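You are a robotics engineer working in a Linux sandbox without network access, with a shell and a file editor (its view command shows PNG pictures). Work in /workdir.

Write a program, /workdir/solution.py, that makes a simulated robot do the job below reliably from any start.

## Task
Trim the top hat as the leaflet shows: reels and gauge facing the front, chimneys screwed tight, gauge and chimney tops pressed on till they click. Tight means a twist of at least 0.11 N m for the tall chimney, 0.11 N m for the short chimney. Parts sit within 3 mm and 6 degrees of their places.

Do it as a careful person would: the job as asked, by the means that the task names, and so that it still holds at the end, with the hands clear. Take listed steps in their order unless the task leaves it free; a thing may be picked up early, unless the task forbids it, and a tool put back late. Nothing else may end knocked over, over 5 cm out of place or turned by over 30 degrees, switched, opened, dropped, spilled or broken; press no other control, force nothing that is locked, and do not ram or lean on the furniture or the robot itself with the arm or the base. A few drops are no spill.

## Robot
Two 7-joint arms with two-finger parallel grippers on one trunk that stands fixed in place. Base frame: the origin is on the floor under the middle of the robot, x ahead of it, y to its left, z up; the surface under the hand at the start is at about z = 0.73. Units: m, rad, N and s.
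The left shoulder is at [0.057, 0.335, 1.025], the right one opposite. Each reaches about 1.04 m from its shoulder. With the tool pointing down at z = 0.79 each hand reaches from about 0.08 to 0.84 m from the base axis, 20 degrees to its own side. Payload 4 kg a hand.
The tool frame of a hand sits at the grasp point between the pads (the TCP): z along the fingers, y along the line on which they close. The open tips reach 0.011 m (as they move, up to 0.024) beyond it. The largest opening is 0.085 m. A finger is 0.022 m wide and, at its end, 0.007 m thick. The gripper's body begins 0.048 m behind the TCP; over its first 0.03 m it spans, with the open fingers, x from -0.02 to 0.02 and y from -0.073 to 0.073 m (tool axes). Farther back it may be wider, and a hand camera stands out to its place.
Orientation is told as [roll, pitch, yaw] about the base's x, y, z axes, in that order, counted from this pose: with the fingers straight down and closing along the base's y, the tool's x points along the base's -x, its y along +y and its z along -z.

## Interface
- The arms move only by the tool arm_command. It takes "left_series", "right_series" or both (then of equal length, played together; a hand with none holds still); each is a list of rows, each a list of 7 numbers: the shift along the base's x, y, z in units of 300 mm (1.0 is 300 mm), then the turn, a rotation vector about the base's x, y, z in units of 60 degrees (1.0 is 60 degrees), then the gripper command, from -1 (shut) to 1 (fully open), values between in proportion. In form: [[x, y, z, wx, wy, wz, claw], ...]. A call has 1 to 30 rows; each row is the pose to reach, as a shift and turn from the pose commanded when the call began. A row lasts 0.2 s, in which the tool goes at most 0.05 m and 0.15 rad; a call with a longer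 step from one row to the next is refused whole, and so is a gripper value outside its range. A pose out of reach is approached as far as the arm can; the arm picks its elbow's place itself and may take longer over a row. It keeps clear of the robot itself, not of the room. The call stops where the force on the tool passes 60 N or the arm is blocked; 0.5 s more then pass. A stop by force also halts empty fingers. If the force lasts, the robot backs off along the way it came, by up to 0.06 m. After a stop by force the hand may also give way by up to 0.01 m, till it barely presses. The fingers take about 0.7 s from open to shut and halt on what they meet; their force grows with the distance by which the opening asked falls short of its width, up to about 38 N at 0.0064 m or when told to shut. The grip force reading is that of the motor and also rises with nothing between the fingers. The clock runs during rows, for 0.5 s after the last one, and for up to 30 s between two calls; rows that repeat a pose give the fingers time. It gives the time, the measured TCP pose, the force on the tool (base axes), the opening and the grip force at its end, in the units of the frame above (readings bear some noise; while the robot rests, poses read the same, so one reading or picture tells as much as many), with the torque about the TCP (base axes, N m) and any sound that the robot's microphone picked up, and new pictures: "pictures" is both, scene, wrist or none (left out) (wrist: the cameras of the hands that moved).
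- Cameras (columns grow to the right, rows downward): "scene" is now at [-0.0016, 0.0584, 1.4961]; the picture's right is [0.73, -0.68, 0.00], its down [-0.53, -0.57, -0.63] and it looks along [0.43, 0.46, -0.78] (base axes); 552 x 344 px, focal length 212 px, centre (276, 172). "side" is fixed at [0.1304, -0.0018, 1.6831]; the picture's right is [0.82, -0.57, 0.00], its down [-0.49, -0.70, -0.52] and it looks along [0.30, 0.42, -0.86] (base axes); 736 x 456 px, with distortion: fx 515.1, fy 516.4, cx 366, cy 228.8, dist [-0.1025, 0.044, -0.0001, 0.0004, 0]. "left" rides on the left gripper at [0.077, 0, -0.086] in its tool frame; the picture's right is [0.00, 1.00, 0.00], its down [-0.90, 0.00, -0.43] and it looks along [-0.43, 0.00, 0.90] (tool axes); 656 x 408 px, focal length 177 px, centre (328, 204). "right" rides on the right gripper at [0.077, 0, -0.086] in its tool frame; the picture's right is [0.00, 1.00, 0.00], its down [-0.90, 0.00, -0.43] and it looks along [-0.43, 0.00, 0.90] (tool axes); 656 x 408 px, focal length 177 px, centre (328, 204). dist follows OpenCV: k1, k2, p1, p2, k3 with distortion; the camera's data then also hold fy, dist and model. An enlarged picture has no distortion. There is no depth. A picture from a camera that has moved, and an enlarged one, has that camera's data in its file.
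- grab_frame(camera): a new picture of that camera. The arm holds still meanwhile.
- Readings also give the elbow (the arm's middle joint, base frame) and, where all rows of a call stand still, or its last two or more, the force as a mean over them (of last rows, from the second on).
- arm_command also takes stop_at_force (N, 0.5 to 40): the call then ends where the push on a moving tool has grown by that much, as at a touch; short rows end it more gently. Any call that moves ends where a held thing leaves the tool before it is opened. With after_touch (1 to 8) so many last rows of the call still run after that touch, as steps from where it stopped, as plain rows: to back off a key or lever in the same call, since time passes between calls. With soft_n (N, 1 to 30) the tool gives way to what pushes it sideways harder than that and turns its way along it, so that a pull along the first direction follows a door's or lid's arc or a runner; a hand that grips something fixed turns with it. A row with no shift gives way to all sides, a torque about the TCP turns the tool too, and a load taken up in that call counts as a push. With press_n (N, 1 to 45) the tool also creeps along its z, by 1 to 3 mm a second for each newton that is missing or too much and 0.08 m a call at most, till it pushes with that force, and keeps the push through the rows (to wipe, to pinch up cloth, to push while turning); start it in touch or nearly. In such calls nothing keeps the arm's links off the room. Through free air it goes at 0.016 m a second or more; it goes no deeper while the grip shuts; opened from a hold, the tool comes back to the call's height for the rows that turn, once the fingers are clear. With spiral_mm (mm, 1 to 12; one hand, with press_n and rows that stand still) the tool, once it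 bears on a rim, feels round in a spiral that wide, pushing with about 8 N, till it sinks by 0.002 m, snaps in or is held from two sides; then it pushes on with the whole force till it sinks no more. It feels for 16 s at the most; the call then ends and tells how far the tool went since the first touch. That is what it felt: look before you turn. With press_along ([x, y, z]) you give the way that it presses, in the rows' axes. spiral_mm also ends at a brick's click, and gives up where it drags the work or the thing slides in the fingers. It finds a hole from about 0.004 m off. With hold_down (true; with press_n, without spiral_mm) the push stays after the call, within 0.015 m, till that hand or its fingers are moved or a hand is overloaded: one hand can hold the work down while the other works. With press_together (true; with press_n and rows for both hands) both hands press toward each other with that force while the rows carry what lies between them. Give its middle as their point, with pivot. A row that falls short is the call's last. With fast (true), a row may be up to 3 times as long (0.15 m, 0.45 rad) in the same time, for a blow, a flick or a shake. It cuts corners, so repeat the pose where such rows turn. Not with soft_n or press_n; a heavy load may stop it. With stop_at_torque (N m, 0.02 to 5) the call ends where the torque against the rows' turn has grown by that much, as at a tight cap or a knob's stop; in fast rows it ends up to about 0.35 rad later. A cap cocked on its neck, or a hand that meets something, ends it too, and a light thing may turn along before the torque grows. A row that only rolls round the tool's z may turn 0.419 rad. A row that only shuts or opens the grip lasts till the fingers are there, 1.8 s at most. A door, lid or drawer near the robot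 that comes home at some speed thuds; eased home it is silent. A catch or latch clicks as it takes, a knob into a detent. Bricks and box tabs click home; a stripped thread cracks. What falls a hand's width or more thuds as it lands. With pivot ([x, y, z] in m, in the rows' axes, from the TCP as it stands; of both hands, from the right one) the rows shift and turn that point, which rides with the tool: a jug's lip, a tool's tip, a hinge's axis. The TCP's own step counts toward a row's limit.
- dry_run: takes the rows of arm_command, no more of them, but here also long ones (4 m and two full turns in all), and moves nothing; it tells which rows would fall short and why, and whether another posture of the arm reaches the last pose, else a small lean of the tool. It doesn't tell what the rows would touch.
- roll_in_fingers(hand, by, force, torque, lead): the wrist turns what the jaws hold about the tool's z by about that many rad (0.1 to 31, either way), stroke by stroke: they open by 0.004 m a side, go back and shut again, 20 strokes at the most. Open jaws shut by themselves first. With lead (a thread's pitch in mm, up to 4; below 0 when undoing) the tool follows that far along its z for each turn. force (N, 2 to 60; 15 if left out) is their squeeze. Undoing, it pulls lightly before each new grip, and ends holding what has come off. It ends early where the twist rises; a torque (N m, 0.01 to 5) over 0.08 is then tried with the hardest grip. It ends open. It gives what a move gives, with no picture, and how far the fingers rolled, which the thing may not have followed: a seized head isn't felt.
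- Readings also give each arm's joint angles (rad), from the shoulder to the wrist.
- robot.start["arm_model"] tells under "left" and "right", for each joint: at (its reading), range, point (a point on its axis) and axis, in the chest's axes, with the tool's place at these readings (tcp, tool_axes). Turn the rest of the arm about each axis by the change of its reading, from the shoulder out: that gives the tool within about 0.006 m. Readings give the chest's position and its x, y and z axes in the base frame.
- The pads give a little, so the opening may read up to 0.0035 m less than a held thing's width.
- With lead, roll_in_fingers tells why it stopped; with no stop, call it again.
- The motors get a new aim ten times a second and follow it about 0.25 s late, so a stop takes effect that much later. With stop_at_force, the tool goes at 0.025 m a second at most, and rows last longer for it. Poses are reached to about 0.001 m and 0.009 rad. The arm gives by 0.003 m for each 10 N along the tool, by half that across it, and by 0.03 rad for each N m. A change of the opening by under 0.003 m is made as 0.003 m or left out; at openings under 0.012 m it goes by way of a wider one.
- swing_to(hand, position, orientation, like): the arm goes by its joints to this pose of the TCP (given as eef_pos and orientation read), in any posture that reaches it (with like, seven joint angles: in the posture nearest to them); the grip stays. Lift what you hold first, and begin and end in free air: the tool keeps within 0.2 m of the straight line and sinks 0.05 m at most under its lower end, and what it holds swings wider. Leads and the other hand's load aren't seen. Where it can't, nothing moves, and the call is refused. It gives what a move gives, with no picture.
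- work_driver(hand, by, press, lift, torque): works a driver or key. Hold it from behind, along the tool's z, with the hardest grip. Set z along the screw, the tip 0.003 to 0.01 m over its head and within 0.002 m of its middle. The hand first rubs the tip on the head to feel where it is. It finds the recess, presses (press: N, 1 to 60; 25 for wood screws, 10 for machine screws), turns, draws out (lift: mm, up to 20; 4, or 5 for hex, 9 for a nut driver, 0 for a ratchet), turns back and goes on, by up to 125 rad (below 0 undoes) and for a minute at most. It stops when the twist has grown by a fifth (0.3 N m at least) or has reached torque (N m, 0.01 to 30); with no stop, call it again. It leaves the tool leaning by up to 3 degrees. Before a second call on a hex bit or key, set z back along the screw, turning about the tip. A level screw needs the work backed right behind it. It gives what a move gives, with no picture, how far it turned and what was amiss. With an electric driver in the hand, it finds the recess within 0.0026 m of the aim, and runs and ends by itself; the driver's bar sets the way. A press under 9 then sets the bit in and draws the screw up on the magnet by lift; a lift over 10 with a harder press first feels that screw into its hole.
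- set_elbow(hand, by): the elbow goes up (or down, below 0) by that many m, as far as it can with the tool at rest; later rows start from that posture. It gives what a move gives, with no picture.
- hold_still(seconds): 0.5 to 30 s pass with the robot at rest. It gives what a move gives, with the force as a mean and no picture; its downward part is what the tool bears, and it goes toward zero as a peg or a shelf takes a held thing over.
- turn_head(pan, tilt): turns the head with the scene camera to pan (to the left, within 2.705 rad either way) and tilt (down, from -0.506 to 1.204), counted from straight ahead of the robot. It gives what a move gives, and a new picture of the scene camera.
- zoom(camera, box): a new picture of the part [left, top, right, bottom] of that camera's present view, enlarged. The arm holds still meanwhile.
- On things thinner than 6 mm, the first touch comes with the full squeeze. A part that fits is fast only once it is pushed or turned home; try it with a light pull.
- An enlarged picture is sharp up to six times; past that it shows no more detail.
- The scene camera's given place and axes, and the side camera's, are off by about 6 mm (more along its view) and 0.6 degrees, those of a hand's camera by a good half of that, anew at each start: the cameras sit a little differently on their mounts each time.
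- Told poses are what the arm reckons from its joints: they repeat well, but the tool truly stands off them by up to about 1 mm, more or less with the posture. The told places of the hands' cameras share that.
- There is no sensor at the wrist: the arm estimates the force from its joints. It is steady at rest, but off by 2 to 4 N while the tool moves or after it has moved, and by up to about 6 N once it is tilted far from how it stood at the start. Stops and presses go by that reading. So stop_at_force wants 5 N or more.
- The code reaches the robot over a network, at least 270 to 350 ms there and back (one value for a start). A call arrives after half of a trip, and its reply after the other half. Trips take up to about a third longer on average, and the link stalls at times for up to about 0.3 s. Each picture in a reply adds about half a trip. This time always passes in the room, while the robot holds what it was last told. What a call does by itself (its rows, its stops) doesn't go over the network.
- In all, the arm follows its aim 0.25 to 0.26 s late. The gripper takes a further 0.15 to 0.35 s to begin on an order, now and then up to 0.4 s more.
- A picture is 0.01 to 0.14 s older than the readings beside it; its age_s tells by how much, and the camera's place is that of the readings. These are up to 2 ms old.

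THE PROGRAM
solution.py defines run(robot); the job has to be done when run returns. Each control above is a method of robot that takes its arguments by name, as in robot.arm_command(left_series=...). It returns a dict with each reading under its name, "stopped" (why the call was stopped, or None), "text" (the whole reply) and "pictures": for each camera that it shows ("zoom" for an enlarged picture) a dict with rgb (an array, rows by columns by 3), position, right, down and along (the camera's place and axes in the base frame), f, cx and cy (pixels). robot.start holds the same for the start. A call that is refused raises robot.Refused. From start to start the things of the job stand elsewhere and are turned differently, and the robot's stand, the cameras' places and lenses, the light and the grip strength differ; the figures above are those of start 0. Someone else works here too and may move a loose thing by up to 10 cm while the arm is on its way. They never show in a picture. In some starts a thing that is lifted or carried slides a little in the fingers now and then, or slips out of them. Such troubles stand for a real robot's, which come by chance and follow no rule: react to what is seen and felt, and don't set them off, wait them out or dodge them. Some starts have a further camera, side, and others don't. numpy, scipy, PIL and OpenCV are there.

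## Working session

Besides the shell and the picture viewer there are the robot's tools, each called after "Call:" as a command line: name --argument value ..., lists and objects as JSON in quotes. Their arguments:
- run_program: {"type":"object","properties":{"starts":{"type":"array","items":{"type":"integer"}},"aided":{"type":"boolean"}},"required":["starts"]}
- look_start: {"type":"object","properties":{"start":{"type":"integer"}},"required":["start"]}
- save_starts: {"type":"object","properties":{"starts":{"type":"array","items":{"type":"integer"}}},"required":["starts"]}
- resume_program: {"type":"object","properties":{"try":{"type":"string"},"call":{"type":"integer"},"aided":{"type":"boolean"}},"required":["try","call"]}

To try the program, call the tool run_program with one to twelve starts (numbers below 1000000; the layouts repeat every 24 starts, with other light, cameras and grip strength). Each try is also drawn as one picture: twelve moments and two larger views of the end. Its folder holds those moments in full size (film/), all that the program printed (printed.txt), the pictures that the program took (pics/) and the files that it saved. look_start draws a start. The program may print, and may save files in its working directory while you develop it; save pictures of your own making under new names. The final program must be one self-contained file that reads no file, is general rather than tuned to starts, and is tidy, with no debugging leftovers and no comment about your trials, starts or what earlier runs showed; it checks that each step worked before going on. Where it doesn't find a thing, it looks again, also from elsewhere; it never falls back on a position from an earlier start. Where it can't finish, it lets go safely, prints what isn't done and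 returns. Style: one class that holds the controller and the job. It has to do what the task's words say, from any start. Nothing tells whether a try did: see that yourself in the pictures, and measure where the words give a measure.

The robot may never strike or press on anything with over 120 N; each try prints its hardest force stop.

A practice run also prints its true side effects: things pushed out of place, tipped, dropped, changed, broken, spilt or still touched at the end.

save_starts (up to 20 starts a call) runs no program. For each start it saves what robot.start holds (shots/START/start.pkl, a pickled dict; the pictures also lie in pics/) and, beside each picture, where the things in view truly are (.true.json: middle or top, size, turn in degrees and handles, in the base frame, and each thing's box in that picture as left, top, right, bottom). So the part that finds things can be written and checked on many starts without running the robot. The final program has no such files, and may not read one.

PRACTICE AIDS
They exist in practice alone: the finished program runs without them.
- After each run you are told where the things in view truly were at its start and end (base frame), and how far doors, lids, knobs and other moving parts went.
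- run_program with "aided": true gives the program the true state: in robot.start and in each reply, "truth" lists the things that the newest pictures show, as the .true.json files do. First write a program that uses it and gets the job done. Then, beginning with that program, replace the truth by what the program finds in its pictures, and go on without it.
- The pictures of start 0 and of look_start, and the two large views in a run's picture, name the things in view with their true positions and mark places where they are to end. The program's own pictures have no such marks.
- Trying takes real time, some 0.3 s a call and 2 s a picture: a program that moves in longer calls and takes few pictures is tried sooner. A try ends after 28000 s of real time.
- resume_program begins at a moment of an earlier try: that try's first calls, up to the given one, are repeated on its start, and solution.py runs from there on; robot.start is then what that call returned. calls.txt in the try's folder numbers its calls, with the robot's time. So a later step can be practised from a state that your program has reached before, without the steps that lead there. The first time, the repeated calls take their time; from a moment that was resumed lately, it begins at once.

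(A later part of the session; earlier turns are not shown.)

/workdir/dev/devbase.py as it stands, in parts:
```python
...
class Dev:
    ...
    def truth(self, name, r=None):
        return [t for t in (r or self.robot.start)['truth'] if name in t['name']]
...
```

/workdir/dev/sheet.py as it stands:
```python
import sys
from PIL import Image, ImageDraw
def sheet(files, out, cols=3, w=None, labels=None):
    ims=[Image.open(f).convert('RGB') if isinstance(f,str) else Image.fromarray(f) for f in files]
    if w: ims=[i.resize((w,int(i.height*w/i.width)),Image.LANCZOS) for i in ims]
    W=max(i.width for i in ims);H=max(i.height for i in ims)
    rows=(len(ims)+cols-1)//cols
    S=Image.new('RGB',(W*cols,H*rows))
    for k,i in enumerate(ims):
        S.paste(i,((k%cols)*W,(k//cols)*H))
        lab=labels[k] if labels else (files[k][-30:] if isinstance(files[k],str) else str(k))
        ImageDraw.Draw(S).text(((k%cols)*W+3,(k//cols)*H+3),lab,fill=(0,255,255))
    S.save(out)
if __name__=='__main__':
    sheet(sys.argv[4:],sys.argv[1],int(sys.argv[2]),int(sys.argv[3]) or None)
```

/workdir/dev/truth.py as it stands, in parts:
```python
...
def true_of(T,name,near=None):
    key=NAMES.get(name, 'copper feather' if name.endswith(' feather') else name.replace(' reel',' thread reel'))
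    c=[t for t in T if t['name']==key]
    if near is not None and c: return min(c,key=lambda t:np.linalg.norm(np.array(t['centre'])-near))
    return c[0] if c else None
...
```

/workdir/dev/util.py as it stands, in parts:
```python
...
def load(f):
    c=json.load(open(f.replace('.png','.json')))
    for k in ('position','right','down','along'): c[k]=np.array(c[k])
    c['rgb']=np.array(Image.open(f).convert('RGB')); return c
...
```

```bash
cd /workdir; cat dev/truth.py dev/log.py dev/x4.py dev/L.sh dev/lib.py dev/c14.py; ls runs | tail -8
```

```text
NAMES={'hat':'felt top hat','band':'leather hatband','plate':'crown plate','cone':'cone cowl','ball':'ball whistle','gauge':'steam gauge','board':'grey project board'}
def true_of(T,name,near=None):
    key=NAMES.get(name, 'copper feather' if name.endswith(' feather') else name.replace(' reel',' thread reel'))
    c=[t for t in T if t['name']==key]
    if near is not None and c: return min(c,key=lambda t:np.linalg.norm(np.array(t['centre'])-near))
    return c[0] if c else None
def centre_of(name,kind,pose):
    if name=='hat': return apply(pose,(0,0,0.055))
    if name=='band': return apply(pose,(0,-0.0148,0.017))
    return apply(pose,(kind.points.min(0)+kind.points.max(0))/2*(0,0,1))
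def versus(T,name,kind,pose):
    if name in('board','leaflet') or 'holder' in name: return ''
    c=centre_of(name,kind,pose); t=true_of(T,name,c)
    if t is None: return 'notruth'
    d=(c-t['centre'])*1e3
    s='d(%.1f %.1f %.1f)'%tuple(d)+' tilt %.0f/%d'%(tilt(pose)/DEG,t['tilt'])
    if kind.fold<=2: s+=' dyaw %.1f'%(wrap((heading(pose)-t['yaw']*DEG)*kind.fold)/kind.fold/DEG)
    return s


# ================================================================ dev logging
import pickle, time, re
def pack(view):
    d={k:v for k,v in vars(view).items() if k in('camera','f','centre','screens')}
    d['png']=cv2.imencode('.png',view.rgb)[1]; return d
class Dev(HatTrimmer):
    def __init__(s,robot):
        super().__init__(robot); s.T=list(robot.start.get('truth') or []); s.n=0; s.ncall=0; s.fresh=[]; s.t0=time.time()
    def say(s,*a): print('[%d|%.0f]'%(s.ncall,s.reply['time']),*a,file=open('log.txt','a'))
    def call(s,name,**a):
        s.ncall+=1; r=super().call(name,**a)
        if r.get('truth') is not None and name in('zoom','grab_frame'):
            s.fresh=list(r['truth']); names={t['name'] for t in s.fresh}
            s.T=s.fresh+[t for t in s.T if t['name'] not in names or ('feather' in t['name'] and not any(np.linalg.norm(np.subtract(t['centre'],o['centre']))<.02 for o in s.fresh))]
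        extra=[l for l in r['text'].split('\n') if re.search('sound|heard|click|thud|crack|reach',l,re.I)]
        if name=='swing_to': s.say('swing',s.hand,np.round(r[s.hand+'_joint angles'],2),'psi %.0f'%(s.swivel()/DEG))
        if r.get('stopped') or extra or 'stop_at_force' in a:
            s.say('   ',name,'stopped:',r.get('stopped'),'F',np.round(r.get(s.hand+'_wrist_force',0),1),extra or '')
        return r
    def picture(s,points,margin):
        v=super().picture(points,margin); s.n+=1
        pickle.dump(dict(view=pack(v),tool=s.tool(),hand=s.hand,width=s.width(),mount=s.mount[s.hand],truth=s.fresh,allT=s.T,call=s.ncall,
             by=[f.name for f in __import__('traceback').extract_stack()][::-1][1:6],on_hat=list(s.on_hat),
             things={k:(t.pose,t.entry) for k,t in s.things.items()},held=s.held and dict(vars(s.held))),open('v%03d.pkl'%s.n,'wb'))
        return v
    def vs(s,name):
        t=s.things.get(name); return versus(s.T,name,t.shape,t.pose) if t and s.T else ''
    def calibrate(s):
        m=s.mount[s.hand]; super().calibrate(); d,w=difference(m,s.mount[s.hand])
        s.say('calibrated',s.hand,s.calibrated,np.round(d*1e3,1),np.round(w/DEG,2),s.vs('hat'))
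    def find_hat(s):
        super().find_hat(); s.say('hat',s.vs('hat'))
    def locate(s,name,view,*a,**k):
        before=s.things[name].pose; ok=super().locate(name,view,*a,**k); d,w=difference(before,s.things[name].pose)
        s.say('  locate v%d'%s.n,name,ok,'%.2f'%LAST[0],'moved',np.round(d*1e3,1),'%.1f'%(np.linalg.norm(w)/DEG),'err',s.vs(name)); return ok
    def look_in_hand(s):
        before=s.held.pose; super().look_in_hand(); d,w=difference(before,s.held.pose); h=s.held
        s.say('  inhand v%d'%s.n,'%.2f'%LAST[0],'moved',np.round(d*1e3,1),np.round(w/DEG,1),'err',versus(s.T,h.name,s.things[h.name].shape,s.tool()@h.pose) if s.T else '')
    def plan(s,name):
        t0=time.time(); m=super().plan(name); lean=lambda T:np.arccos(min(1,-T[2,2]))/DEG; P=s.things[name].pose@m.grasp
        s.say('PLAN',name,m.hand,'lean %.0f/%.0f'%(lean(P),lean(m.goal)),'w %.1f'%(m.width*1e3),'' if m.place is LEAFLET[name] else '(stop)','%.1fs'%(time.time()-t0)); return m
    def grip(s,opening):
        w=super().grip(opening)
        if not opening: s.say('  grip %.1f'%(w*1e3))
        return w
    def put(s,place,goal):
        g=super().put(place,goal); s.say('  put: above goal',np.round((s.tool()-g)[:3,3]*1e3,1)); return g
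    def check(s,name):
        try: super().check(name)
        finally: s.say('  check v%d'%s.n,name,name in s.on_hat,'%.2f'%LAST[0],s.vs(name),s.seated(name))
    def seated(s,name):
        h=true_of(s.T,'hat'); 
        if h is None or name not in s.things: return ''
        H=flat_pose(*h['centre'][:2],BOARD_TOP,h['yaw']*DEG); t=true_of(s.T,name,s.things[name].pose[:3,3])
        return t and 'TRUE in hat %s foot %.0f yaw %.0f tilt %d'%(np.round(apply(inverse(H),t['centre'])*1e3,1),(t['foot_top_z'][0]-BOARD_TOP)*1e3,wrap((t['yaw']-h['yaw'])*DEG)/DEG,t['tilt'])
    def hat_turn(s,axis):
        a=super().hat_turn(axis); s.say('  hat turned %.1f'%(a/DEG),s.turns); return a
    def save(s):
        d={k:v for k,v in vars(s).items() if k not in('robot','reply','things','mistakes','t0','lens')}
        d['things']={k:(t.pose,t.entry) for k,t in s.things.items()}; d['lens']={h:{k:v for k,v in l.items() if k!='truth'} for h,l in s.lens.items()}
        pickle.dump(d,open('state_%d_%d.pkl'%(s.ncall,s.reply['time']*10),'wb'))
    def bring(s,name): s.save(); s.say('BRING',name); super().bring(name)
    def screw(s,name): s.save(); s.say('SCREW',name); super().screw(name)
    def drag(s,name,move,pose,mark): super().drag(name,move,pose,mark); s.say('  dragged',name,s.vs(name),'to goal',np.round(np.r_[difference(s.things[name].pose,pose)][[0,1,5]]/(MM,MM,DEG),1))
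    def slide_hat(s,pose,name): s.save(); s.say('SLIDE',name); super().slide_hat(pose,name); s.say('  hat',s.vs('hat'))
    def get_ready(s):
        if 'board' not in s.things: super().get_ready()
    def find_card(s):
        super().find_card(); r=inverse(s.things['hat'].pose)@s.things['leaflet'].pose; s.say('card v%d %.2f'%(s.n,LAST[0]),np.round(r[:2,3]*1e3),'%.1f'%(heading(r)/DEG))
    def look_over(s,eyes,spots):
        n=s.n; r=super().look_over(eyes,spots); s.say('round',n+1,s.n,s.hand); return r
    def look_closely(s,spot):
        n=s.n; r=super().look_closely(spot); s.say('close',n+1,s.n,np.round(apply(inverse(s.things['board'].pose),spot)*1e3),s.missing()); return r
    def accept(s,views,sight,least):
        old=set(s.things); super().accept(views,sight,least)
        for k in s.things:
            if k not in old: s.things[k].share=max(x[0] for x in sight if x[2] is s.things[k].pose)
    def survey(s,names):
        try: HatTrimmer.survey(s,names)
        finally:
            ok=[]
            for k,v in s.things.items():
                if k in names:
                    c=centre_of(k,v.shape,v.pose); t=true_of(s.T,k,c); sh=getattr(v,'share',0)
                    if t is None or np.linalg.norm(c-t['centre'])>0.003 or abs(tilt(v.pose)/DEG-t['tilt'])>4 or (v.shape.fold<=2 and abs(wrap((heading(v.pose)-t['yaw']*DEG)*v.shape.fold))>12*DEG): s.say('  found',k,s.vs(k),'%.2f'%sh)
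                    else: ok.append('%s %.2f'%(k[:3]+k[-1],sh))
            s.say('  ok',*ok,'missing',s.missing())
_init=Trouble.__init__
def _loud(self,*a):
    _init(self,*a)
    if DEV and a[0]!='too many tries':
        DEV[0].say('TROUBLE',*a); COUNT[0]+=1
        if COUNT[0]>PATIENCE: raise Quit(a[0])
class Quit(Exception): pass
COUNT=[0]; PATIENCE=1; RESUME=None
def restored(robot,path,cls=None):
    s=object.__new__(cls or Dev); d=pickle.load(open(path,'rb')); kinds={**KIT,'hat':HAT,'board':BOARD,'leaflet':CARD}
    vars(s).update(d); s.things={k:Record(shape=kinds[k],pose=p,entry=e) for k,(p,e) in d['things'].items()}
    s.robot,s.reply,s.mistakes,s.t0=robot,robot.start,[],time.time(); return s
Trouble.__init__=_loud; DEV=[]
LAST=[0]
_fit_edges=fit_edges
def fit_edges(*a,**k):
    r=_fit_edges(*a,**k); LAST[0]=r[1]; return r
def run(robot):
    now=robot.start['time']
    if now>1:
        import glob,os
        F=sorted(glob.glob('/workdir/runs/*/state_*_*.pkl'),key=lambda f:(round(abs(int(f[:-4].split('_')[-1])-int(now*10))/3),-os.path.getmtime(f))); print('resumed from',F[0],now)
    DEV.append(restored(robot,F[0]) if now>1 else Dev(robot))
    try: DEV[0].run()
    except (Trouble,Quit) as e: print('FAILED',e)
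    print('real %.0f s, sim %.0f s, pictures %d'%(time.time()-DEV[0].t0,DEV[0].reply['time'],DEV[0].n))
def _pick(s,name,move):
    if not s.take_hold(name, move.hand, move.grasp, move.width): return False
    thing = s.things[name]; pose = inverse(s.tool()) @ thing.pose; pose[1, 3] = inverse(move.grasp)[1, 3]
    s.held = Record(name=name, pose=pose, width=move.width, handle=12 * MM * Z)
    _look(s,'ref')
    s.move(raised(s.tool(), thing.entry + 0.012), 0.06); return True
def _look(s,tag='inhand'):
    h=s.held; k=s.things[h.name].shape; s.picture(apply(s.tool()@h.pose,k.points),0.012); P=s.tool()@h.pose
    c=centre_of(h.name,k,P); t=true_of(s.fresh,h.name,c)
    s.say('  %s v%d'%(tag,s.n),t and 'true-est world %s tool %s tilt %d/%.0f'%(np.round((t['centre']-c)*1e3,1),np.round((t['centre']-c)@s.tool()[:3,:3]*1e3,1),t['tilt'],tilt(P)/DEG))
Dev.pick=_pick; Dev.look_in_hand=_look; PATIENCE=2
cat /workdir/runs/$1/log.txt | sed 's/stopped: stopped in row \([0-9]*\) (\(left\|right\) hand): the force on the tool changed.*got F/TOUCH row \1 F/; s/    arm_command stopped: None/    ran/; s/arm_command //' | cut -c1-${2:-170}
import sys,glob,pickle,time,json
sys.path.insert(0,'/workdir/dev')
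for _f in sorted(glob.glob('/workdir/src/s*.py')): exec(compile(open(_f).read(),_f,'exec'))
from sheet import sheet
from util import load
np.set_printoptions(suppress=True,precision=4,linewidth=160)
def draw(view, items, scale=1, gamma=0.8):
    im=(255*(np.clip(view.rgb,0,255)/255)**gamma).astype(np.uint8)
    im=cv2.resize(im,None,fx=scale,fy=scale,interpolation=cv2.INTER_CUBIC)
    for solids,pose in items:
        P,px,n=seen_edges(view,solids,pose,4)
        for q in px[inside(view,px,0)]:
            x,y=((q+0.5)*scale).astype(int); im[y:y+max(1,scale//2+1),x:x+max(1,scale//2+1)]=(0,255,0)
    return im
def loadv(run,k):
    d=pickle.load(open(f'/workdir/runs/{run}/v{k:03d}.pkl','rb')); v=d['view']
    rgb=cv2.imdecode(v['png'],1); cx,cy=v['centre']+0.5
    d['v']=make_view(dict(rgb=rgb,f=v['f'],cx=cx,cy=cy),v['camera'],v['screens']); return d
def rounds(run):
    import re
    return [(int(a),int(b),h) for a,b,h in re.findall(r'round (\d+) (\d+) (\w+)',logof(run))]

import os
def logof(run):
    f=f'/workdir/runs/{run}/log.txt'; return open(f if os.path.exists(f) else f'/workdir/runs/{run}/printed.txt').read()
def crop(v,pt,half,items,size=200):
    c=project(v,pt); r=half*v.f/np.linalg.norm(pt-v.camera[:3,3])*1.15; k=size/2/r
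    im=cv2.warpAffine(v.rgb,np.array([[k,0,size/2-k*c[0]],[0,k,size/2-k*c[1]]]),(size,size),flags=cv2.INTER_CUBIC)
    for solids,pose in items:
        for q in seen_edges(v,solids,pose,5/k)[1]:
            x,y=((q-c)*k+size/2).round().astype(int)
            if 0<=x<size and 0<=y<size: im[y:y+1+size//300,x:x+1+size//300]=(0,255,255)
    return im
exec(open('/workdir/dev/lib.py').read()); exec(open('/workdir/dev/truth.py').read())
def inhand(run,k):
    d=loadv(run,k); v=d['v']; h=d['held']; kind=KIT[h['name']]
    v.camera,v.screens=d['mount'],hand_solids(round(d['width']/MM)); return d,v,h,kind
if __name__=='__main__':
  ims=[];lab=[]
  for k in map(int,sys.argv[2:]):
    d,v,h,kind=inhand(sys.argv[1],k); c=apply(h['pose'],(kind.points.min(0)+kind.points.max(0))/2); r=np.linalg.norm(kind.points.max(0)-kind.points.min(0))/2*1.1
    kept,t=fit_pose([v],kind.solids,h['pose'],[0.4*MM,.3*MM,.4*MM,.5*DEG,.5*DEG,.5*DEG])
    ims+=[crop(v,c,r,[(kind.solids,h['pose'])],400),crop(v,c,r,[(kind.solids,kept)],400)]; lab+=[f'v{k} expected',f'kept {t:.2f}']
  sheet(ims,'dev/a.png',4,None,lab)
023_start7
024_start6
025_start6
026_start6
027_start0
027_start2
027_start6
027_start7
```

```bash
cd /workdir; sh dev/L.sh 027_start7 170 | tail -n +30 | head -220
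```

```text
[59|152] PLAN red reel left lean 15/15 w 27.5  0.0s
[61|159]   locate v27 red reel True 0.75 moved [0.9 0.7 0. ] 0.0 err d(0.5 0.4 0.1) tilt 0/0
[63|163]     ran F [ 0.3 -4.   0.1] 
[64|165]   grip 27.4
[65|165]   ref v28 true-est world [-0.5 -0.4 -0.1] tool [ 0.6 -0.1  0.3] tilt 0/0
[68|172]   inhand v29 true-est world [ 0.8 -0.4  0.2] tool [ 0.8 -0.4  0. ] tilt 0/0
[69|172]   locate v30 band True 0.60 moved [0.1 0.1 0. ] 0.1 err d(-0.8 0.6 0.1) tilt 0/0 dyaw 0.4
[71|177]     ran F [-0.2 -2.5  4.6] 
[71|177]   put: above goal [-0.2  0.2  0.3]
[74|180]   locate v31 band True 0.59 moved [-0.1  0.4  0. ] 0.1 err d(-0.9 0.9 0.1) tilt 0/0 dyaw 0.4
[74|180]   check v31 red reel True 0.82 d(-1.0 0.3 -0.4) tilt 0/0 TRUE in hat [-90. -72.  25.] foot 7 yaw 98 tilt 0
[74|180] BRING yellow reel
[74|180] PLAN yellow reel left lean 15/15 w 27.5  0.0s
[76|185]   locate v32 yellow reel True 0.85 moved [1.1 0.5 0. ] 0.0 err d(0.5 0.3 0.1) tilt 0/0
[78|189]     ran F [ 0.6 -5.1  0.4] 
[79|191]   grip 27.7
[80|191]   ref v33 true-est world [ 0.2 -1.  -0.1] tool [ 0.5 -0.8  0.3] tilt 0/0
[83|198]   inhand v34 true-est world [ 0.6 -0.6  0.9] tool [ 1.1  0.3 -0.6] tilt 0/0
[84|198]   locate v35 band True 0.63 moved [-0.1 -0.9  0. ] 0.3 err d(-1.0 0.1 0.1) tilt 0/0 dyaw 0.1
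[86|203]     ran F [ 1.  -1.8  6.5] 
[86|203]   put: above goal [-0.3 -0.4  0.5]
[89|207]   locate v36 band True 0.60 moved [-0.2  0.4  0. ] 0.3 err d(-1.2 0.5 0.1) tilt 0/0 dyaw 0.4
[89|207]   check v36 yellow reel True 0.82 d(-1.2 0.7 -0.4) tilt 0/0 TRUE in hat [ -49. -104.   25.] foot 7 yaw 110 tilt 0
[89|207] BRING green reel
[89|207] PLAN green reel left lean 15/15 w 27.5  0.1s
[91|214]   locate v37 green reel True 0.78 moved [1.2 0.2 0. ] 0.0 err d(0.7 0.0 0.1) tilt 0/0
[93|218]     ran F [-0.2 -3.9  2.7] 
[94|219]   grip 27.7
[95|219]   ref v38 true-est world [-0.8 -0.8 -0.1] tool [ 0.9 -0.5  0.4] tilt 0/0
[98|227]   inhand v39 true-est world [ 1.1 -0.6 -0. ] tool [1.1 0.3 0.3] tilt 1/1
[99|227]   locate v40 band True 0.60 moved [0.1 0.3 0. ] 0.1 err d(-1.1 0.8 0.1) tilt 0/0 dyaw 0.3
[101|233]     TOUCH row 10 F [-1.  -0.3  1.8] 
[101|233]   put: above goal [-0.  -0.2  0.4]
[104|236]   locate v41 band True 0.56 moved [0.2 0.3 0. ] 0.1 err d(0.1 1.2 0.1) tilt 0/0 dyaw 0.2
[104|236]   check v41 green reel True 0.83 d(-0.1 1.9 -0.4) tilt 0/0 TRUE in hat [   1. -116.   25.] foot 7 yaw -78 tilt 0
[104|236] BRING blue reel
[104|236] PLAN blue reel left lean 15/15 w 27.5 (stop) 2.4s
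[106|244]   locate v42 blue reel True 0.85 moved [1.4 0.1 0. ] 0.0 err d(0.7 0.1 0.1) tilt 0/0
[108|248]     ran F [ 1.3 -0.7  1.5] 
[109|250]   grip 27.0
[110|250]   ref v43 true-est world [-0.9 -0.8 -0.1] tool [ 1.1 -0.2  0.4] tilt 0/0
[113|255]   inhand v44 true-est world [ 0.5 -0.8 -0.2] tool [ 0.8 -0.   0.5] tilt 0/0
[115|258]     ran F [-1.9 -1.4  4.7] 
[115|258]   put: above goal [ 0.1 -0.2 -0.3]
[117|262] BRING blue reel
[117|262] PLAN blue reel left lean 0/0 w 27.5  0.2s
[119|264]   locate v45 blue reel True 0.79 moved [ 0.4 -0.7  0. ] 0.0 err d(-0.2 1.0 0.2) tilt 0/0
[121|268]     ran F [-0.2 -1.7  0.9] 
[122|270]   grip 27.0
[123|270]   ref v46 true-est world [-0.2 -1.3 -0.2] tool [1.  0.8 0.2] tilt 0/0
[126|275]   inhand v47 true-est world [ 1.4 -0.4 -0.2] tool [1.3 0.7 0.2] tilt 0/0
[127|275]   locate v48 band True 0.41 moved [ 1.7 -4.2  0. ] 2.1 err d(1.8 -2.5 0.1) tilt 0/0 dyaw -1.9
[129|281]     TOUCH row 10 F [-1.2 -1.   1. ] 
[129|281]   put: above goal [ 0.4 -0.6  0.4]
[132|284]   locate v49 band False 0.00 moved [0. 0. 0.] 0.0 err d(0.8 -2.5 0.1) tilt 0/0 dyaw -1.9
[132|284]   check v49 blue reel True 0.85 d(-1.5 0.5 -0.4) tilt 0/0 TRUE in hat [  50. -103.   25.] foot 7 yaw 155 tilt 0
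[132|284] BRING purple reel
[132|284] PLAN purple reel left lean 0/0 w 27.5  0.2s
[134|288]   locate v50 purple reel True 0.78 moved [1.3 0.7 0. ] 0.0 err d(0.7 0.6 0.1) tilt 0/0
[136|292]     ran F [-0.4 -1.  -0.3] 
[137|294]   grip 27.7
[138|294]   ref v51 true-est world [-0.4  0.  -0.1] tool [-0.2  0.4  0.1] tilt 0/0
[141|298]   inhand v52 true-est world [ 0.2 -0.2  0.2] tool [ 0.1 -0.3 -0.2] tilt 0/0
[142|298]   locate v53 band True 0.59 moved [-0.8  4.4  0. ] 2.2 err d(-0.0 1.4 0.1) tilt 0/0 dyaw 0.3
[144|304]     ran F [-0.8 -3.   4.1] 
[144|304]   put: above goal [0.5 0.3 0. ]
[147|307]   locate v54 band True 0.60 moved [0.6 1.4 0. ] 0.7 err d(0.6 2.0 0.1) tilt 0/0 dyaw -0.4
[147|307]   check v54 purple reel True 0.81 d(-1.5 1.6 -0.4) tilt 0/0 TRUE in hat [ 88. -70.  25.] foot 7 yaw 5 tilt 0
[147|307] BRING plate
[147|307] PLAN plate left lean 0/0 w 20.0  0.2s
[149|311]   locate v55 plate True 0.76 moved [0.6 0.5 0. ] 0.0 err d(-0.8 0.2 0.6) tilt 0/0 dyaw -0.1
[151|315]     ran F [-0.4 -0.9  2.2] 
[152|316]   grip 20.1
[153|316]   ref v56 true-est world [-0.  -0.2 -0.6] tool [0.2 0.  0.6] tilt 0/0
[156|323]   inhand v57 true-est world [ 0.7 -0.3 -0.6] tool [0.8 0.1 0.6] tilt 0/0
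[157|323]   locate v58 hat True 0.66 moved [-1.1 -1.6  0. ] 2.4 err d(-1.0 1.3 0.1) tilt 0/0 dyaw -0.1
[159|328]     ran F [-0.6 -1.2  3. ] 
[159|328]   put: above goal [-0.1  0.3 -0.3]
[162|330]   locate v59 hat True 0.81 moved [ 0.3 -0.9  0. ] 0.5 err d(-0.7 0.4 0.1) tilt 0/0 dyaw 0.4
[162|330]   check v59 plate True 0.86 d(-0.7 0.4 0.1) tilt 0/0 dyaw -0.4 TRUE in hat [ -1.  -5. 101.] foot 92 yaw 0 tilt 0
[162|330] BRING short chimney
[162|330] PLAN short chimney left lean 0/0 w 27.5  0.2s
[164|334]   locate v60 short chimney True 0.78 moved [0.6 1.  0. ] 0.0 err d(-0.3 1.1 0.1) tilt 0/0
[166|339]     ran F [-2.1 -2.4 -2. ] 
[167|340]   grip 27.7
[168|340]   ref v61 true-est world [ 0.1 -1.2 -0.1] tool [1.1 0.5 0.1] tilt 0/0
[171|346]   inhand v62 true-est world [ 0.6 -1.1  0.4] tool [ 0.9  0.9 -0.4] tilt 0/0
[172|346]   locate v63 hat True 0.71 moved [-0.9  1.3  0. ] 1.0 err d(-1.6 1.7 0.1) tilt 0/0 dyaw -0.6
[174|350]     TOUCH row 7 F [ 1.4 -2.8  2.3] 
[174|350]   put: above goal [-0.  -0.4  3. ]
[177|353]   locate v64 hat True 0.71 moved [ 0.4 -1.1  0. ] 2.4 err d(-0.3 -0.4 0.1) tilt 0/0 dyaw 1.8
[177|353]   check v64 short chimney True 0.71 d(0.5 0.1 0.4) tilt 0/0 TRUE in hat [ 34.  16. 122.] foot 99 yaw 45 tilt 0
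[177|353] SCREW short chimney
[180|360]   locate v65 short chimney True 0.65 moved [-0.8 -0.8  0. ] 0.0 err d(-0.3 -0.7 0.4) tilt 0/0
[182|364]     ran F [-0.4 -1.1 -0.4] 
[183|366]   grip 27.7
[187|382]   grip 27.4
[191|398]   grip 27.4
[195|415]   grip 27.7
[199|431]   grip 28.1
[202|439]   locate v66 plate True 0.62 moved [1.5 0.9 0. ] 1.8 err d(0.4 0.5 0.1) tilt 0/0 dyaw 0.2
[202|439]   hat turned 1.8 {'short chimney': np.float64(2.9)}
[204|448]   grip 27.7
[207|451]   locate v67 plate True 0.67 moved [-0.4 -0.7  0. ] 0.1 err d(-1.0 -0.2 0.1) tilt 0/0 dyaw 0.3
[207|451]   hat turned -0.1 {'short chimney': np.float64(2.9833333333333334)}
[209|455]   grip 27.4
[212|459]   locate v68 plate True 0.67 moved [-0.3 -0.6  0. ] 0.2 err d(-1.3 0.3 0.1) tilt 0/0 dyaw 0.1
[212|459]   hat turned 0.2 {'short chimney': np.float64(3.066666666666667)}
[214|463]   grip 27.7
[217|466]   locate v69 plate True 0.68 moved [ 0.6 -0.4  0. ] 0.2 err d(-0.7 -0.2 0.1) tilt 0/0 dyaw -0.1
[217|466]   hat turned 0.2 {'short chimney': np.float64(3.1500000000000004)}
[219|470]   grip 27.0
[222|473]   locate v70 plate True 0.70 moved [-0.3 -1.   0. ] 1.4 err d(-1.0 -0.2 0.1) tilt 0/0 dyaw 0.5
[222|473]   hat turned 1.4 {'short chimney': np.float64(3.233333333333334)}
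[224|478]   grip 27.4
[227|481]   locate v71 plate True 0.73 moved [3.7 1.2 0. ] 4.2 err d(-0.3 -0.0 0.1) tilt 0/0 dyaw 0.3
[227|481]   hat turned 4.2 {'short chimney': np.float64(3.3166666666666673)}
[229|485]   grip 27.7
[234|492]   locate v72 plate True 0.80 moved [ 0.5 -0.7  0. ] 0.0 err d(-0.8 0.3 0.1) tilt 0/0 dyaw 0.3
[234|492]   hat turned 0.0 {'short chimney': np.float64(3.3166666666666673)}
[234|492] BRING tall chimney
[234|492] PLAN tall chimney left lean 0/0 w 27.5  0.2s
[236|497]   locate v73 tall chimney True 0.78 moved [0.4 0.6 0. ] 0.0 err d(-0.4 0.7 0.1) tilt 0/0
[238|502]     ran F [ 0.7 -1.   0.8] 
[239|504]   grip 27.7
[240|504]   ref v74 true-est world [-0.3 -0.4 -0.1] tool [0.  0.5 0.1] tilt 0/0
[243|510]   inhand v75 true-est world [ 0.9 -0.5 -0.1] tool [1.  0.5 0.1] tilt 0/0
[244|510]   locate v76 hat True 0.70 moved [-3.4  1.5  0. ] 4.2 err d(-3.4 1.3 0.1) tilt 0/0 dyaw -4.0
[246|515]     TOUCH row 7 F [ 0.8 -1.9  1.3] 
[246|515]   put: above goal [0.6 0.7 3. ]
[249|518]   locate v77 hat True 0.89 moved [ 2.9 -0.8  0. ] 0.0 err d(-0.4 0.4 0.1) tilt 0/0 dyaw -4.0
[249|518]   check v77 tall chimney True 0.76 d(1.9 -0.8 0.4) tilt 0/0 TRUE in hat [-33.8  15.6 133. ] foot 99 yaw 39 tilt 0
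[249|518] SCREW tall chimney
[251|523]   locate v78 tall chimney True 0.72 moved [-1.7  0.9  0. ] 0.0 err d(0.3 0.1 0.4) tilt 0/0
[253|528]     ran F [-0.5 -1.6  3.3] 
[254|530]   grip 27.7
[258|546]   grip 28.1
[262|562]   grip 28.1
[266|579]   grip 27.7
[270|595]   grip 27.4
[273|603]   locate v79 plate True 0.77 moved [0.6 0.2 0. ] 3.4 err d(-0.3 0.5 0.1) tilt 0/0 dyaw -0.5
[273|603]   hat turned -3.4 {'short chimney': np.float64(3.3166666666666673), 'tall chimney': np.float64(2.9)}
[275|612]   grip 28.1
[278|616]   locate v80 plate True 0.59 moved [2.4 0.2 0. ] 0.5 err d(0.1 -0.3 0.1) tilt 0/0 dyaw 0.0
[278|616]   hat turned 0.5 {'short chimney': np.float64(3.3166666666666673), 'tall chimney': np.float64(2.9833333333333334)}
[280|620]   grip 28.1
[283|625]   locate v81 plate True 0.61 moved [-0.3  0.4  0. ] 0.1 err d(-0.2 0.1 0.1) tilt 0/0 dyaw 0.2
[283|625]   hat turned -0.1 {'short chimney': np.float64(3.3166666666666673), 'tall chimney': np.float64(3.066666666666667)}
[285|629]   grip 27.7
[288|632]   locate v82 plate True 0.59 moved [-0.6 -0.2  0. ] 0.0 err d(0.2 -0.1 0.1) tilt 0/0 dyaw 0.2
[288|632]   hat turned -0.0 {'short chimney': np.float64(3.3166666666666673), 'tall chimney': np.float64(3.1500000000000004)}
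[290|636]   grip 27.4
[293|640]   locate v83 plate True 0.60 moved [0.5 0.5 0. ] 0.1 err d(-0.3 0.4 0.1) tilt 0/0 dyaw 0.1
[293|640]   hat turned 0.1 {'short chimney': np.float64(3.3166666666666673), 'tall chimney': np.float64(3.233333333333334)}
[295|644]   grip 27.7
[298|647]   locate v84 plate True 0.58 moved [-0.2  0.2  0. ] 0.2 err d(-0.5 0.6 0.1) tilt 0/0 dyaw -0.1
[298|647]   hat turned 0.2 {'short chimney': np.float64(3.3166666666666673), 'tall chimney': np.float64(3.3166666666666673)}
[300|651]   grip 27.4
[303|654]   locate v85 plate True 0.61 moved [-0.1 -0.6  0. ] 0.7 err d(-0.6 -0.0 0.1) tilt 0/0 dyaw 0.2
[303|654]   hat turned 0.7 {'short chimney': np.float64(3.3166666666666673), 'tall chimney': np.float64(3.400000000000001)}
[305|658]   grip 27.4
[308|661]   locate v86 plate True 0.57 moved [-0.3  0.4  0. ] 0.2 err d(-0.8 0.4 0.1) tilt 0/0 dyaw 0.0
[308|661]   hat turned 0.2 {'short chimney': np.float64(3.3166666666666673), 'tall chimney': np.float64(3.4833333333333343)}
[310|666]   grip 27.4
[313|669]   locate v87 plate True 0.58 moved [0.1 0.1 0. ] 0.5 err d(0.2 -0.5 0.1) tilt 0/0 dyaw 0.5
[313|669]   hat turned 0.5 {'short chimney': np.float64(3.3166666666666673), 'tall chimney': np.float64(3.5666666666666678)}
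[315|674]   grip 27.4
[318|677]   locate v88 plate True 0.58 moved [-0.8 -0.1  0. ] 0.6 err d(-0.6 0.4 0.1) tilt 0/0 dyaw -0.1
[318|677]   hat turned 0.6 {'short chimney': np.float64(3.3166666666666673), 'tall chimney': np.float64(3.6500000000000012)}
[320|681]   grip 27.4
[323|684]   locate v89 plate True 0.58 moved [0.8 0.5 0. ] 0.6 err d(0.2 -0.1 0.1) tilt 0/0 dyaw 0.3
[323|684]   hat turned 0.6 {'short chimney': np.float64(3.3166666666666673), 'tall chimney': np.float64(3.7333333333333347)}
[325|688]   grip 27.7
[328|691]   locate v90 plate True 0.59 moved [-2.3 -0.   0. ] 1.3 err d(-0.0 -0.1 0.1) tilt 0/0 dyaw 0.1
[328|691]   hat turned 1.3 {'short chimney': np.float64(3.3166666666666673), 'tall chimney': np.float64(3.816666666666668)}
[330|696]   grip 28.1
[333|699]   locate v91 plate True 0.60 moved [1.  0.6 0. ] 0.5 err d(-0.0 0.5 0.1) tilt 0/0 dyaw -0.4
[333|699]   hat turned 0.5 {'short chimney': np.float64(3.3166666666666673), 'tall chimney': np.float64(3.9000000000000017)}
[335|704]   grip 27.7
[338|707]   locate v92 plate True 0.60 moved [-1.4 -0.3  0. ] 0.8 err d(-0.5 0.1 0.1) tilt 0/0 dyaw -0.3
[338|707]   hat turned 0.8 {'short chimney': np.float64(3.3166666666666673), 'tall chimney': np.float64(3.983333333333335)}
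[340|711]   grip 27.4
[343|714]   locate v93 plate True 0.56 moved [-0.  -0.1  0. ] 0.6 err d(-0.5 0.1 0.1) tilt 0/0 dyaw 0.1
[343|714]   hat turned 0.6 {'short chimney': np.float64(3.3166666666666673), 'tall chimney': np.float64(4.066666666666668)}
[345|718]   grip 27.4
[348|722]   locate v94 plate True 0.60 moved [0.3 0.3 0. ] 0.0 err d(-0.2 0.4 0.1) tilt 0/0 dyaw 0.1
[348|722]   hat turned 0.0 {'short chimney': np.float64(3.3166666666666673), 'tall chimney': np.float64(4.150000000000001)}
[350|726]   grip 27.7
[353|729]   locate v95 plate True 0.49 moved [-2.2  0.   0. ] 3.2 err d(-2.4 -0.6 0.1) tilt 0/0 dyaw -2.1
[353|729]   hat turned 3.2 {'short chimney': np.float64(3.3166666666666673), 'tall chimney': np.float64(4.233333333333334)}
[355|733]   grip 27.7
[360|741]   locate v96 plate True 0.71 moved [2.1 0.5 0. ] 1.9 err d(-0.3 -0.1 1.1) tilt 0/0 dyaw -0.2
[360|741]   hat turned -1.9 {'short chimney': np.float64(3.3166666666666673), 'tall chimney': np.float64(4.233333333333334)}
[360|741] BRING cone
[360|741] PLAN cone left lean 30/30 w 34.0  0.0s
[364|753]   locate v97 cone True 0.85 moved [1.6 0.4 0. ] 0.0 err d(1.2 0.0 0.0) tilt 0/0
[366|756]     ran F [ 0.1 -2.6 -0.4] 
[367|758]   grip 33.4
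[368|758]   ref v98 true-est world [-1.2 -0.1 -0. ] tool [ 1.1 -0.1  0.6] tilt 0/0
[372|769]   inhand v99 true-est world [ 1.1 -0.3  0.3] tool [1.1 0.3 0.3] tilt 0/0
[373|769]   locate v100 tall chimney True 0.66 moved [-1.2  0.7  0. ] 0.0 err d(-0.3 0.4 1.6) tilt 0/0
[375|773]     TOUCH row 5 F [-1.3  0.1  1.5] 
[375|773]   put: above goal [ 0.  -0.7  5.3]
[376|775]     ran F [ 0.3 -0.3  1. ] 
[377|777]     TOUCH row 5 F [-1.7 -0.6  2.8] 
[378|778]     TOUCH row 4 F [ 0.4 -1.5  3.1] 
[379|780]     TOUCH row 4 F [-0.3 -1.4  3.3] 
[380|782]     TOUCH row 4 F [-0.3 -0.8  3.9] 
[383|784]   locate v101 tall chimney False 0.00 moved [0. 0. 0.] 0.0 err d(0.7 1.4 1.6) tilt 0/0
[383|784]   check v101 cone True 0.94 d(0.7 1.4 1.1) tilt 0/0 TRUE in hat [-34.2  15.7 165. ] foot 153 yaw 29 tilt 0
[383|784] BRING ball
[383|784] PLAN ball left lean 0/0 w 22.0  0.2s
[385|790]   locate v102 ball False 0.27 moved [0. 0. 0.] 0.0 err d(-1.2 0.4 0.2) tilt 0/0
[385|790] TROUBLE the ball isn't where it was
[385|790] BRING ball
[391|798] round 103 105 left
[395|806] close 106 107 [324. 152.  -0.] ['ball']
[399|811] close 108 109 [420. 116.  -0.] ['ball']
[415|828] round 110 121 left
[420|840] close 122 123 [412. 130.  -0.] ['ball']
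```

```bash
cd /workdir; cat > dev/c20.py <<'E'
exec(open('/workdir/dev/lib.py').read()); exec(open('/workdir/dev/truth.py').read())
run=sys.argv[1]; names=sys.argv[4:]
for k in range(int(sys.argv[2]),int(sys.argv[3])+1):
    d=pickle.load(open(f'/workdir/runs/{run}/v{k:03d}.pkl','rb')); o=[]
    for n in names:
        t=true_of(d['truth'],n.replace('_',' '))
        o.append('%s -'%n[:5] if t is None else '%s z%.1f y%.1f t%d'%(n[:5],(t['centre'][2]-.739)*1e3,t['yaw'],t['tilt']))
    print(k,d['call'],*o,sep=' | ')
E
python3 dev/c20.py 027_start7 63 101 hat plate short_chimney tall_chimney cone; python3 - <<'E'
import pickle
d=pickle.load(open('/workdir/runs/027_start7/v096.pkl','rb'))
print([t for t in d['truth'] if 'tall' in t['name']])
E
ls /workdir/runs/027_start7 | grep -v '^v\|^state'; sed -n '196,203p;375,381p' /workdir/runs/027_start7/calls.txt | cut -c1-200
```

```text
63 | 172 | hat z55.0 y-90.0 t0 | plate z101.0 y-90.0 t0 | short z153.0 y-44.0 t0 | tall_ z34.0 y-90.0 t0 | cone z3.0 y104.0 t0
64 | 177 | hat z55.0 y-90.0 t0 | plate z101.0 y-90.0 t0 | short z122.0 y-45.0 t0 | tall_ z34.0 y-90.0 t0 | cone z3.0 y104.0 t0
65 | 180 | hat z55.0 y-90.0 t0 | plate z101.0 y-90.0 t0 | short z122.0 y-45.0 t0 | tall_ z34.0 y-90.0 t0 | cone z3.0 y104.0 t0
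66 | 202 | hat z55.0 y-90.0 t0 | plate z101.0 y-91.0 t0 | short z118.0 y-9.0 t0 | tall_ z34.0 y-90.0 t0 | cone z3.0 y104.0 t0
67 | 207 | hat z55.0 y-90.0 t0 | plate z101.0 y-91.0 t0 | short z118.0 y-39.0 t0 | tall_ z34.0 y-90.0 t0 | cone z3.0 y104.0 t0
68 | 212 | hat z55.0 y-91.0 t0 | plate z101.0 y-91.0 t0 | short z118.0 y-63.0 t0 | tall_ z34.0 y-90.0 t0 | cone z3.0 y104.0 t0
69 | 217 | hat z55.0 y-91.0 t0 | plate z101.0 y-91.0 t0 | short z118.0 y-73.0 t0 | tall_ z34.0 y-90.0 t0 | cone z3.0 y104.0 t0
70 | 222 | hat z55.0 y-92.0 t0 | plate z101.0 y-93.0 t0 | short z118.0 y-76.0 t0 | tall_ z34.0 y-90.0 t0 | cone z3.0 y104.0 t0
71 | 227 | hat z55.0 y-96.0 t0 | plate z101.0 y-97.0 t0 | short z118.0 y-80.0 t0 | tall_ z34.0 y-90.0 t0 | cone z3.0 y104.0 t0
72 | 234 | hat z55.0 y-96.0 t0 | plate z101.0 y-97.0 t0 | short z118.0 y-114.0 t0 | tall_ z34.0 y-90.0 t0 | cone z3.0 y104.0 t0
73 | 236 | hat z55.0 y-96.0 t0 | plate z101.0 y-97.0 t0 | short z118.0 y-114.0 t0 | tall_ z34.0 y-90.0 t0 | cone z3.0 y104.0 t0
74 | 240 | hat z55.0 y-96.0 t0 | plate z101.0 y-97.0 t0 | short z118.0 y-114.0 t0 | tall_ z34.0 y-90.0 t0 | cone z3.0 y104.0 t0
75 | 243 | hat z55.0 y-96.0 t0 | plate z101.0 y-97.0 t0 | short z118.0 y-114.0 t0 | tall_ z164.0 y-51.0 t0 | cone z3.0 y104.0 t0
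76 | 244 | hat z55.0 y-96.0 t0 | plate z101.0 y-97.0 t0 | short z118.0 y-114.0 t0 | tall_ z164.0 y-51.0 t0 | cone z3.0 y104.0 t0
77 | 249 | hat z55.0 y-96.0 t0 | plate z101.0 y-97.0 t0 | short z118.0 y-114.0 t0 | tall_ z133.0 y-57.0 t0 | cone z3.0 y104.0 t0
78 | 251 | hat z55.0 y-96.0 t0 | plate z101.0 y-97.0 t0 | short z118.0 y-114.0 t0 | tall_ z133.0 y-57.0 t0 | cone z3.0 y104.0 t0
79 | 273 | hat z55.0 y-97.0 t0 | plate z101.0 y-97.0 t0 | short z118.0 y-115.0 t0 | tall_ z129.0 y-18.0 t0 | cone z3.0 y104.0 t0
80 | 278 | hat z55.0 y-98.0 t0 | plate z101.0 y-98.0 t0 | short z118.0 y-116.0 t0 | tall_ z129.0 y-49.0 t0 | cone z3.0 y104.0 t0
81 | 283 | hat z55.0 y-98.0 t0 | plate z101.0 y-98.0 t0 | short z118.0 y-116.0 t0 | tall_ z129.0 y-79.0 t0 | cone z3.0 y104.0 t0
82 | 288 | hat z55.0 y-98.0 t0 | plate z101.0 y-98.0 t0 | short z118.0 y-116.0 t0 | tall_ z129.0 y-109.0 t0 | cone z3.0 y104.0 t0
83 | 293 | hat z55.0 y-98.0 t0 | plate z101.0 y-98.0 t0 | short z118.0 y-116.0 t0 | tall_ z128.0 y-132.0 t0 | cone z3.0 y104.0 t0
84 | 298 | hat z55.0 y-98.0 t0 | plate z101.0 y-98.0 t0 | short z117.0 y-116.0 t0 | tall_ z128.0 y-133.0 t0 | cone z3.0 y104.0 t0
85 | 303 | hat z55.0 y-99.0 t0 | plate z101.0 y-99.0 t0 | short z118.0 y-116.0 t0 | tall_ z129.0 y-134.0 t0 | cone z3.0 y104.0 t0
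86 | 308 | hat z55.0 y-99.0 t0 | plate z101.0 y-99.0 t0 | short z117.0 y-117.0 t0 | tall_ z128.0 y-144.0 t0 | cone z3.0 y104.0 t0
87 | 313 | hat z55.0 y-99.0 t0 | plate z101.0 y-100.0 t0 | short z118.0 y-117.0 t0 | tall_ z129.0 y-145.0 t0 | cone z3.0 y104.0 t0
88 | 318 | hat z55.0 y-100.0 t0 | plate z101.0 y-100.0 t0 | short z118.0 y-118.0 t0 | tall_ z129.0 y-145.0 t0 | cone z3.0 y104.0 t0
89 | 323 | hat z55.0 y-100.0 t0 | plate z101.0 y-101.0 t0 | short z118.0 y-118.0 t0 | tall_ z129.0 y-150.0 t0 | cone z3.0 y104.0 t0
90 | 328 | hat z55.0 y-102.0 t0 | plate z101.0 y-102.0 t0 | short z118.0 y-119.0 t0 | tall_ z129.0 y-152.0 t0 | cone z3.0 y104.0 t0
91 | 333 | hat z55.0 y-102.0 t0 | plate z101.0 y-102.0 t0 | short z118.0 y-120.0 t0 | tall_ z129.0 y-167.0 t0 | cone z3.0 y104.0 t0
92 | 338 | hat z55.0 y-103.0 t0 | plate z101.0 y-103.0 t0 | short z118.0 y-121.0 t0 | tall_ z129.0 y-169.0 t0 | cone z3.0 y104.0 t0
93 | 343 | hat z55.0 y-103.0 t0 | plate z101.0 y-104.0 t0 | short z118.0 y-121.0 t0 | tall_ z129.0 y-169.0 t0 | cone z3.0 y104.0 t0
94 | 348 | hat z55.0 y-104.0 t0 | plate z101.0 y-104.0 t0 | short z118.0 y-121.0 t0 | tall_ z128.0 y176.0 t0 | cone z3.0 y104.0 t0
95 | 353 | hat z55.0 y-105.0 t0 | plate z101.0 y-105.0 t0 | short z117.0 y-122.0 t0 | tall_ z128.0 y175.0 t0 | cone z3.0 y104.0 t0
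96 | 360 | hat z54.0 y-105.0 t0 | plate z100.0 y-105.0 t0 | short z117.0 y-122.0 t0 | tall_ z128.0 y150.0 t0 | cone z3.0 y104.0 t0
97 | 364 | hat z54.0 y-105.0 t0 | plate z100.0 y-105.0 t0 | short z117.0 y-122.0 t0 | tall_ z128.0 y150.0 t0 | cone z3.0 y104.0 t0
98 | 368 | hat z54.0 y-105.0 t0 | plate z100.0 y-105.0 t0 | short z117.0 y-122.0 t0 | tall_ z128.0 y150.0 t0 | cone z3.0 y104.0 t0
99 | 372 | hat z54.0 y-105.0 t0 | plate z100.0 y-105.0 t0 | short z117.0 y-122.0 t0 | tall_ z128.0 y150.0 t0 | cone z196.0 y-75.0 t0
100 | 373 | hat z54.0 y-105.0 t0 | plate z100.0 y-105.0 t0 | short z117.0 y-122.0 t0 | tall_ z128.0 y150.0 t0 | cone z196.0 y-75.0 t0
101 | 383 | hat z54.0 y-105.0 t0 | plate z100.0 y-105.0 t0 | short z117.0 y-123.0 t0 | tall_ z128.0 y149.0 t0 | cone z165.0 y-76.0 t0
[{'name': 'tall chimney', 'centre': [0.423, 0.581, 0.867], 'size': [0.027, 0.028, 0.068], 'yaw': 150.0, 'tilt': 0, 'foot_top_z': [0.833, 0.901]}]
calls.txt
film
film.png
log.txt
pics
printed.txt
solution.py
196 421.2 s arm_command
197 422.6 s arm_command
198 429.3 s arm_command
199 430.9 s arm_command
200 437.3 s arm_command
201 439.0 s arm_command
202 439.3 s zoom
203 446.2 s arm_command
375 773.0 s arm_command
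376 774.8 s arm_command
377 776.6 s arm_command
378 778.2 s arm_command
379 780.0 s arm_command
380 781.6 s arm_command
381 783.1 s arm_command
```

```bash
cd /workdir; ls dev runs | tr '\n' ' '; grep -l "roll_in_fingers\|stop_at_torque" runs/*/solution.py; for f in $(grep -l "roll_in_fingers\|stop_at_torque" runs/*/solution.py); do d=$(dirname $f); echo == $d; wc -l $d/printed.txt; done
```

```text
dev: L.sh a.png b.png build.sh bundle.py c1.py c10.py c11.py c12.py c13.py c14.py c2.py c20.py c3.py c4.py c5.py c6.py c7.py c8.py c9.py devbase.py e1.py e2.py e3.py h1.py h2.py h3.py h3.sh h4.py h5.py h6.py h7.py lib.py lib0.py log.py m1.py mkstate.py mock.py p1_geom.py p2_solid.py p3_motion.py p4_see.py p6.pkl r1.py r1.sh sheet.py t1.py t2.py t3.py t4.py t5.py t6.py t7.py t8.py t9.py tcommon.py truth.py util.py viz.py x1.py x2.py x3.py x4.py  runs: 002_start0 003_start0 004_start1 004_start4 005_start0 006_start0 007_start1 007_start11 007_start3 007_start4 007_start6 007_start8 008_start6 009_start6 010_start4 011_start4 012_start4 013_start4 014_start6 015_start6 016_start6 017_start6 018_start6 019_start11 019_start3 019_start4 019_start6 020_start1 020_start3 020_start5 020_start9 021_start9 022_start0 022_start10 022_start11 022_start2 022_start4 022_start7 022_start8 022_start9 023_start0 023_start2 023_start6 023_start7 024_start6 025_start6 026_start6 027_start0 027_start2 027_start6 027_start7 runs/009_start6/solution.py
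runs/010_start4/solution.py
runs/012_start4/solution.py
== runs/009_start6
42 runs/009_start6/printed.txt
== runs/010_start4
15 runs/010_start4/printed.txt
== runs/012_start4
38 runs/012_start4/printed.txt
```

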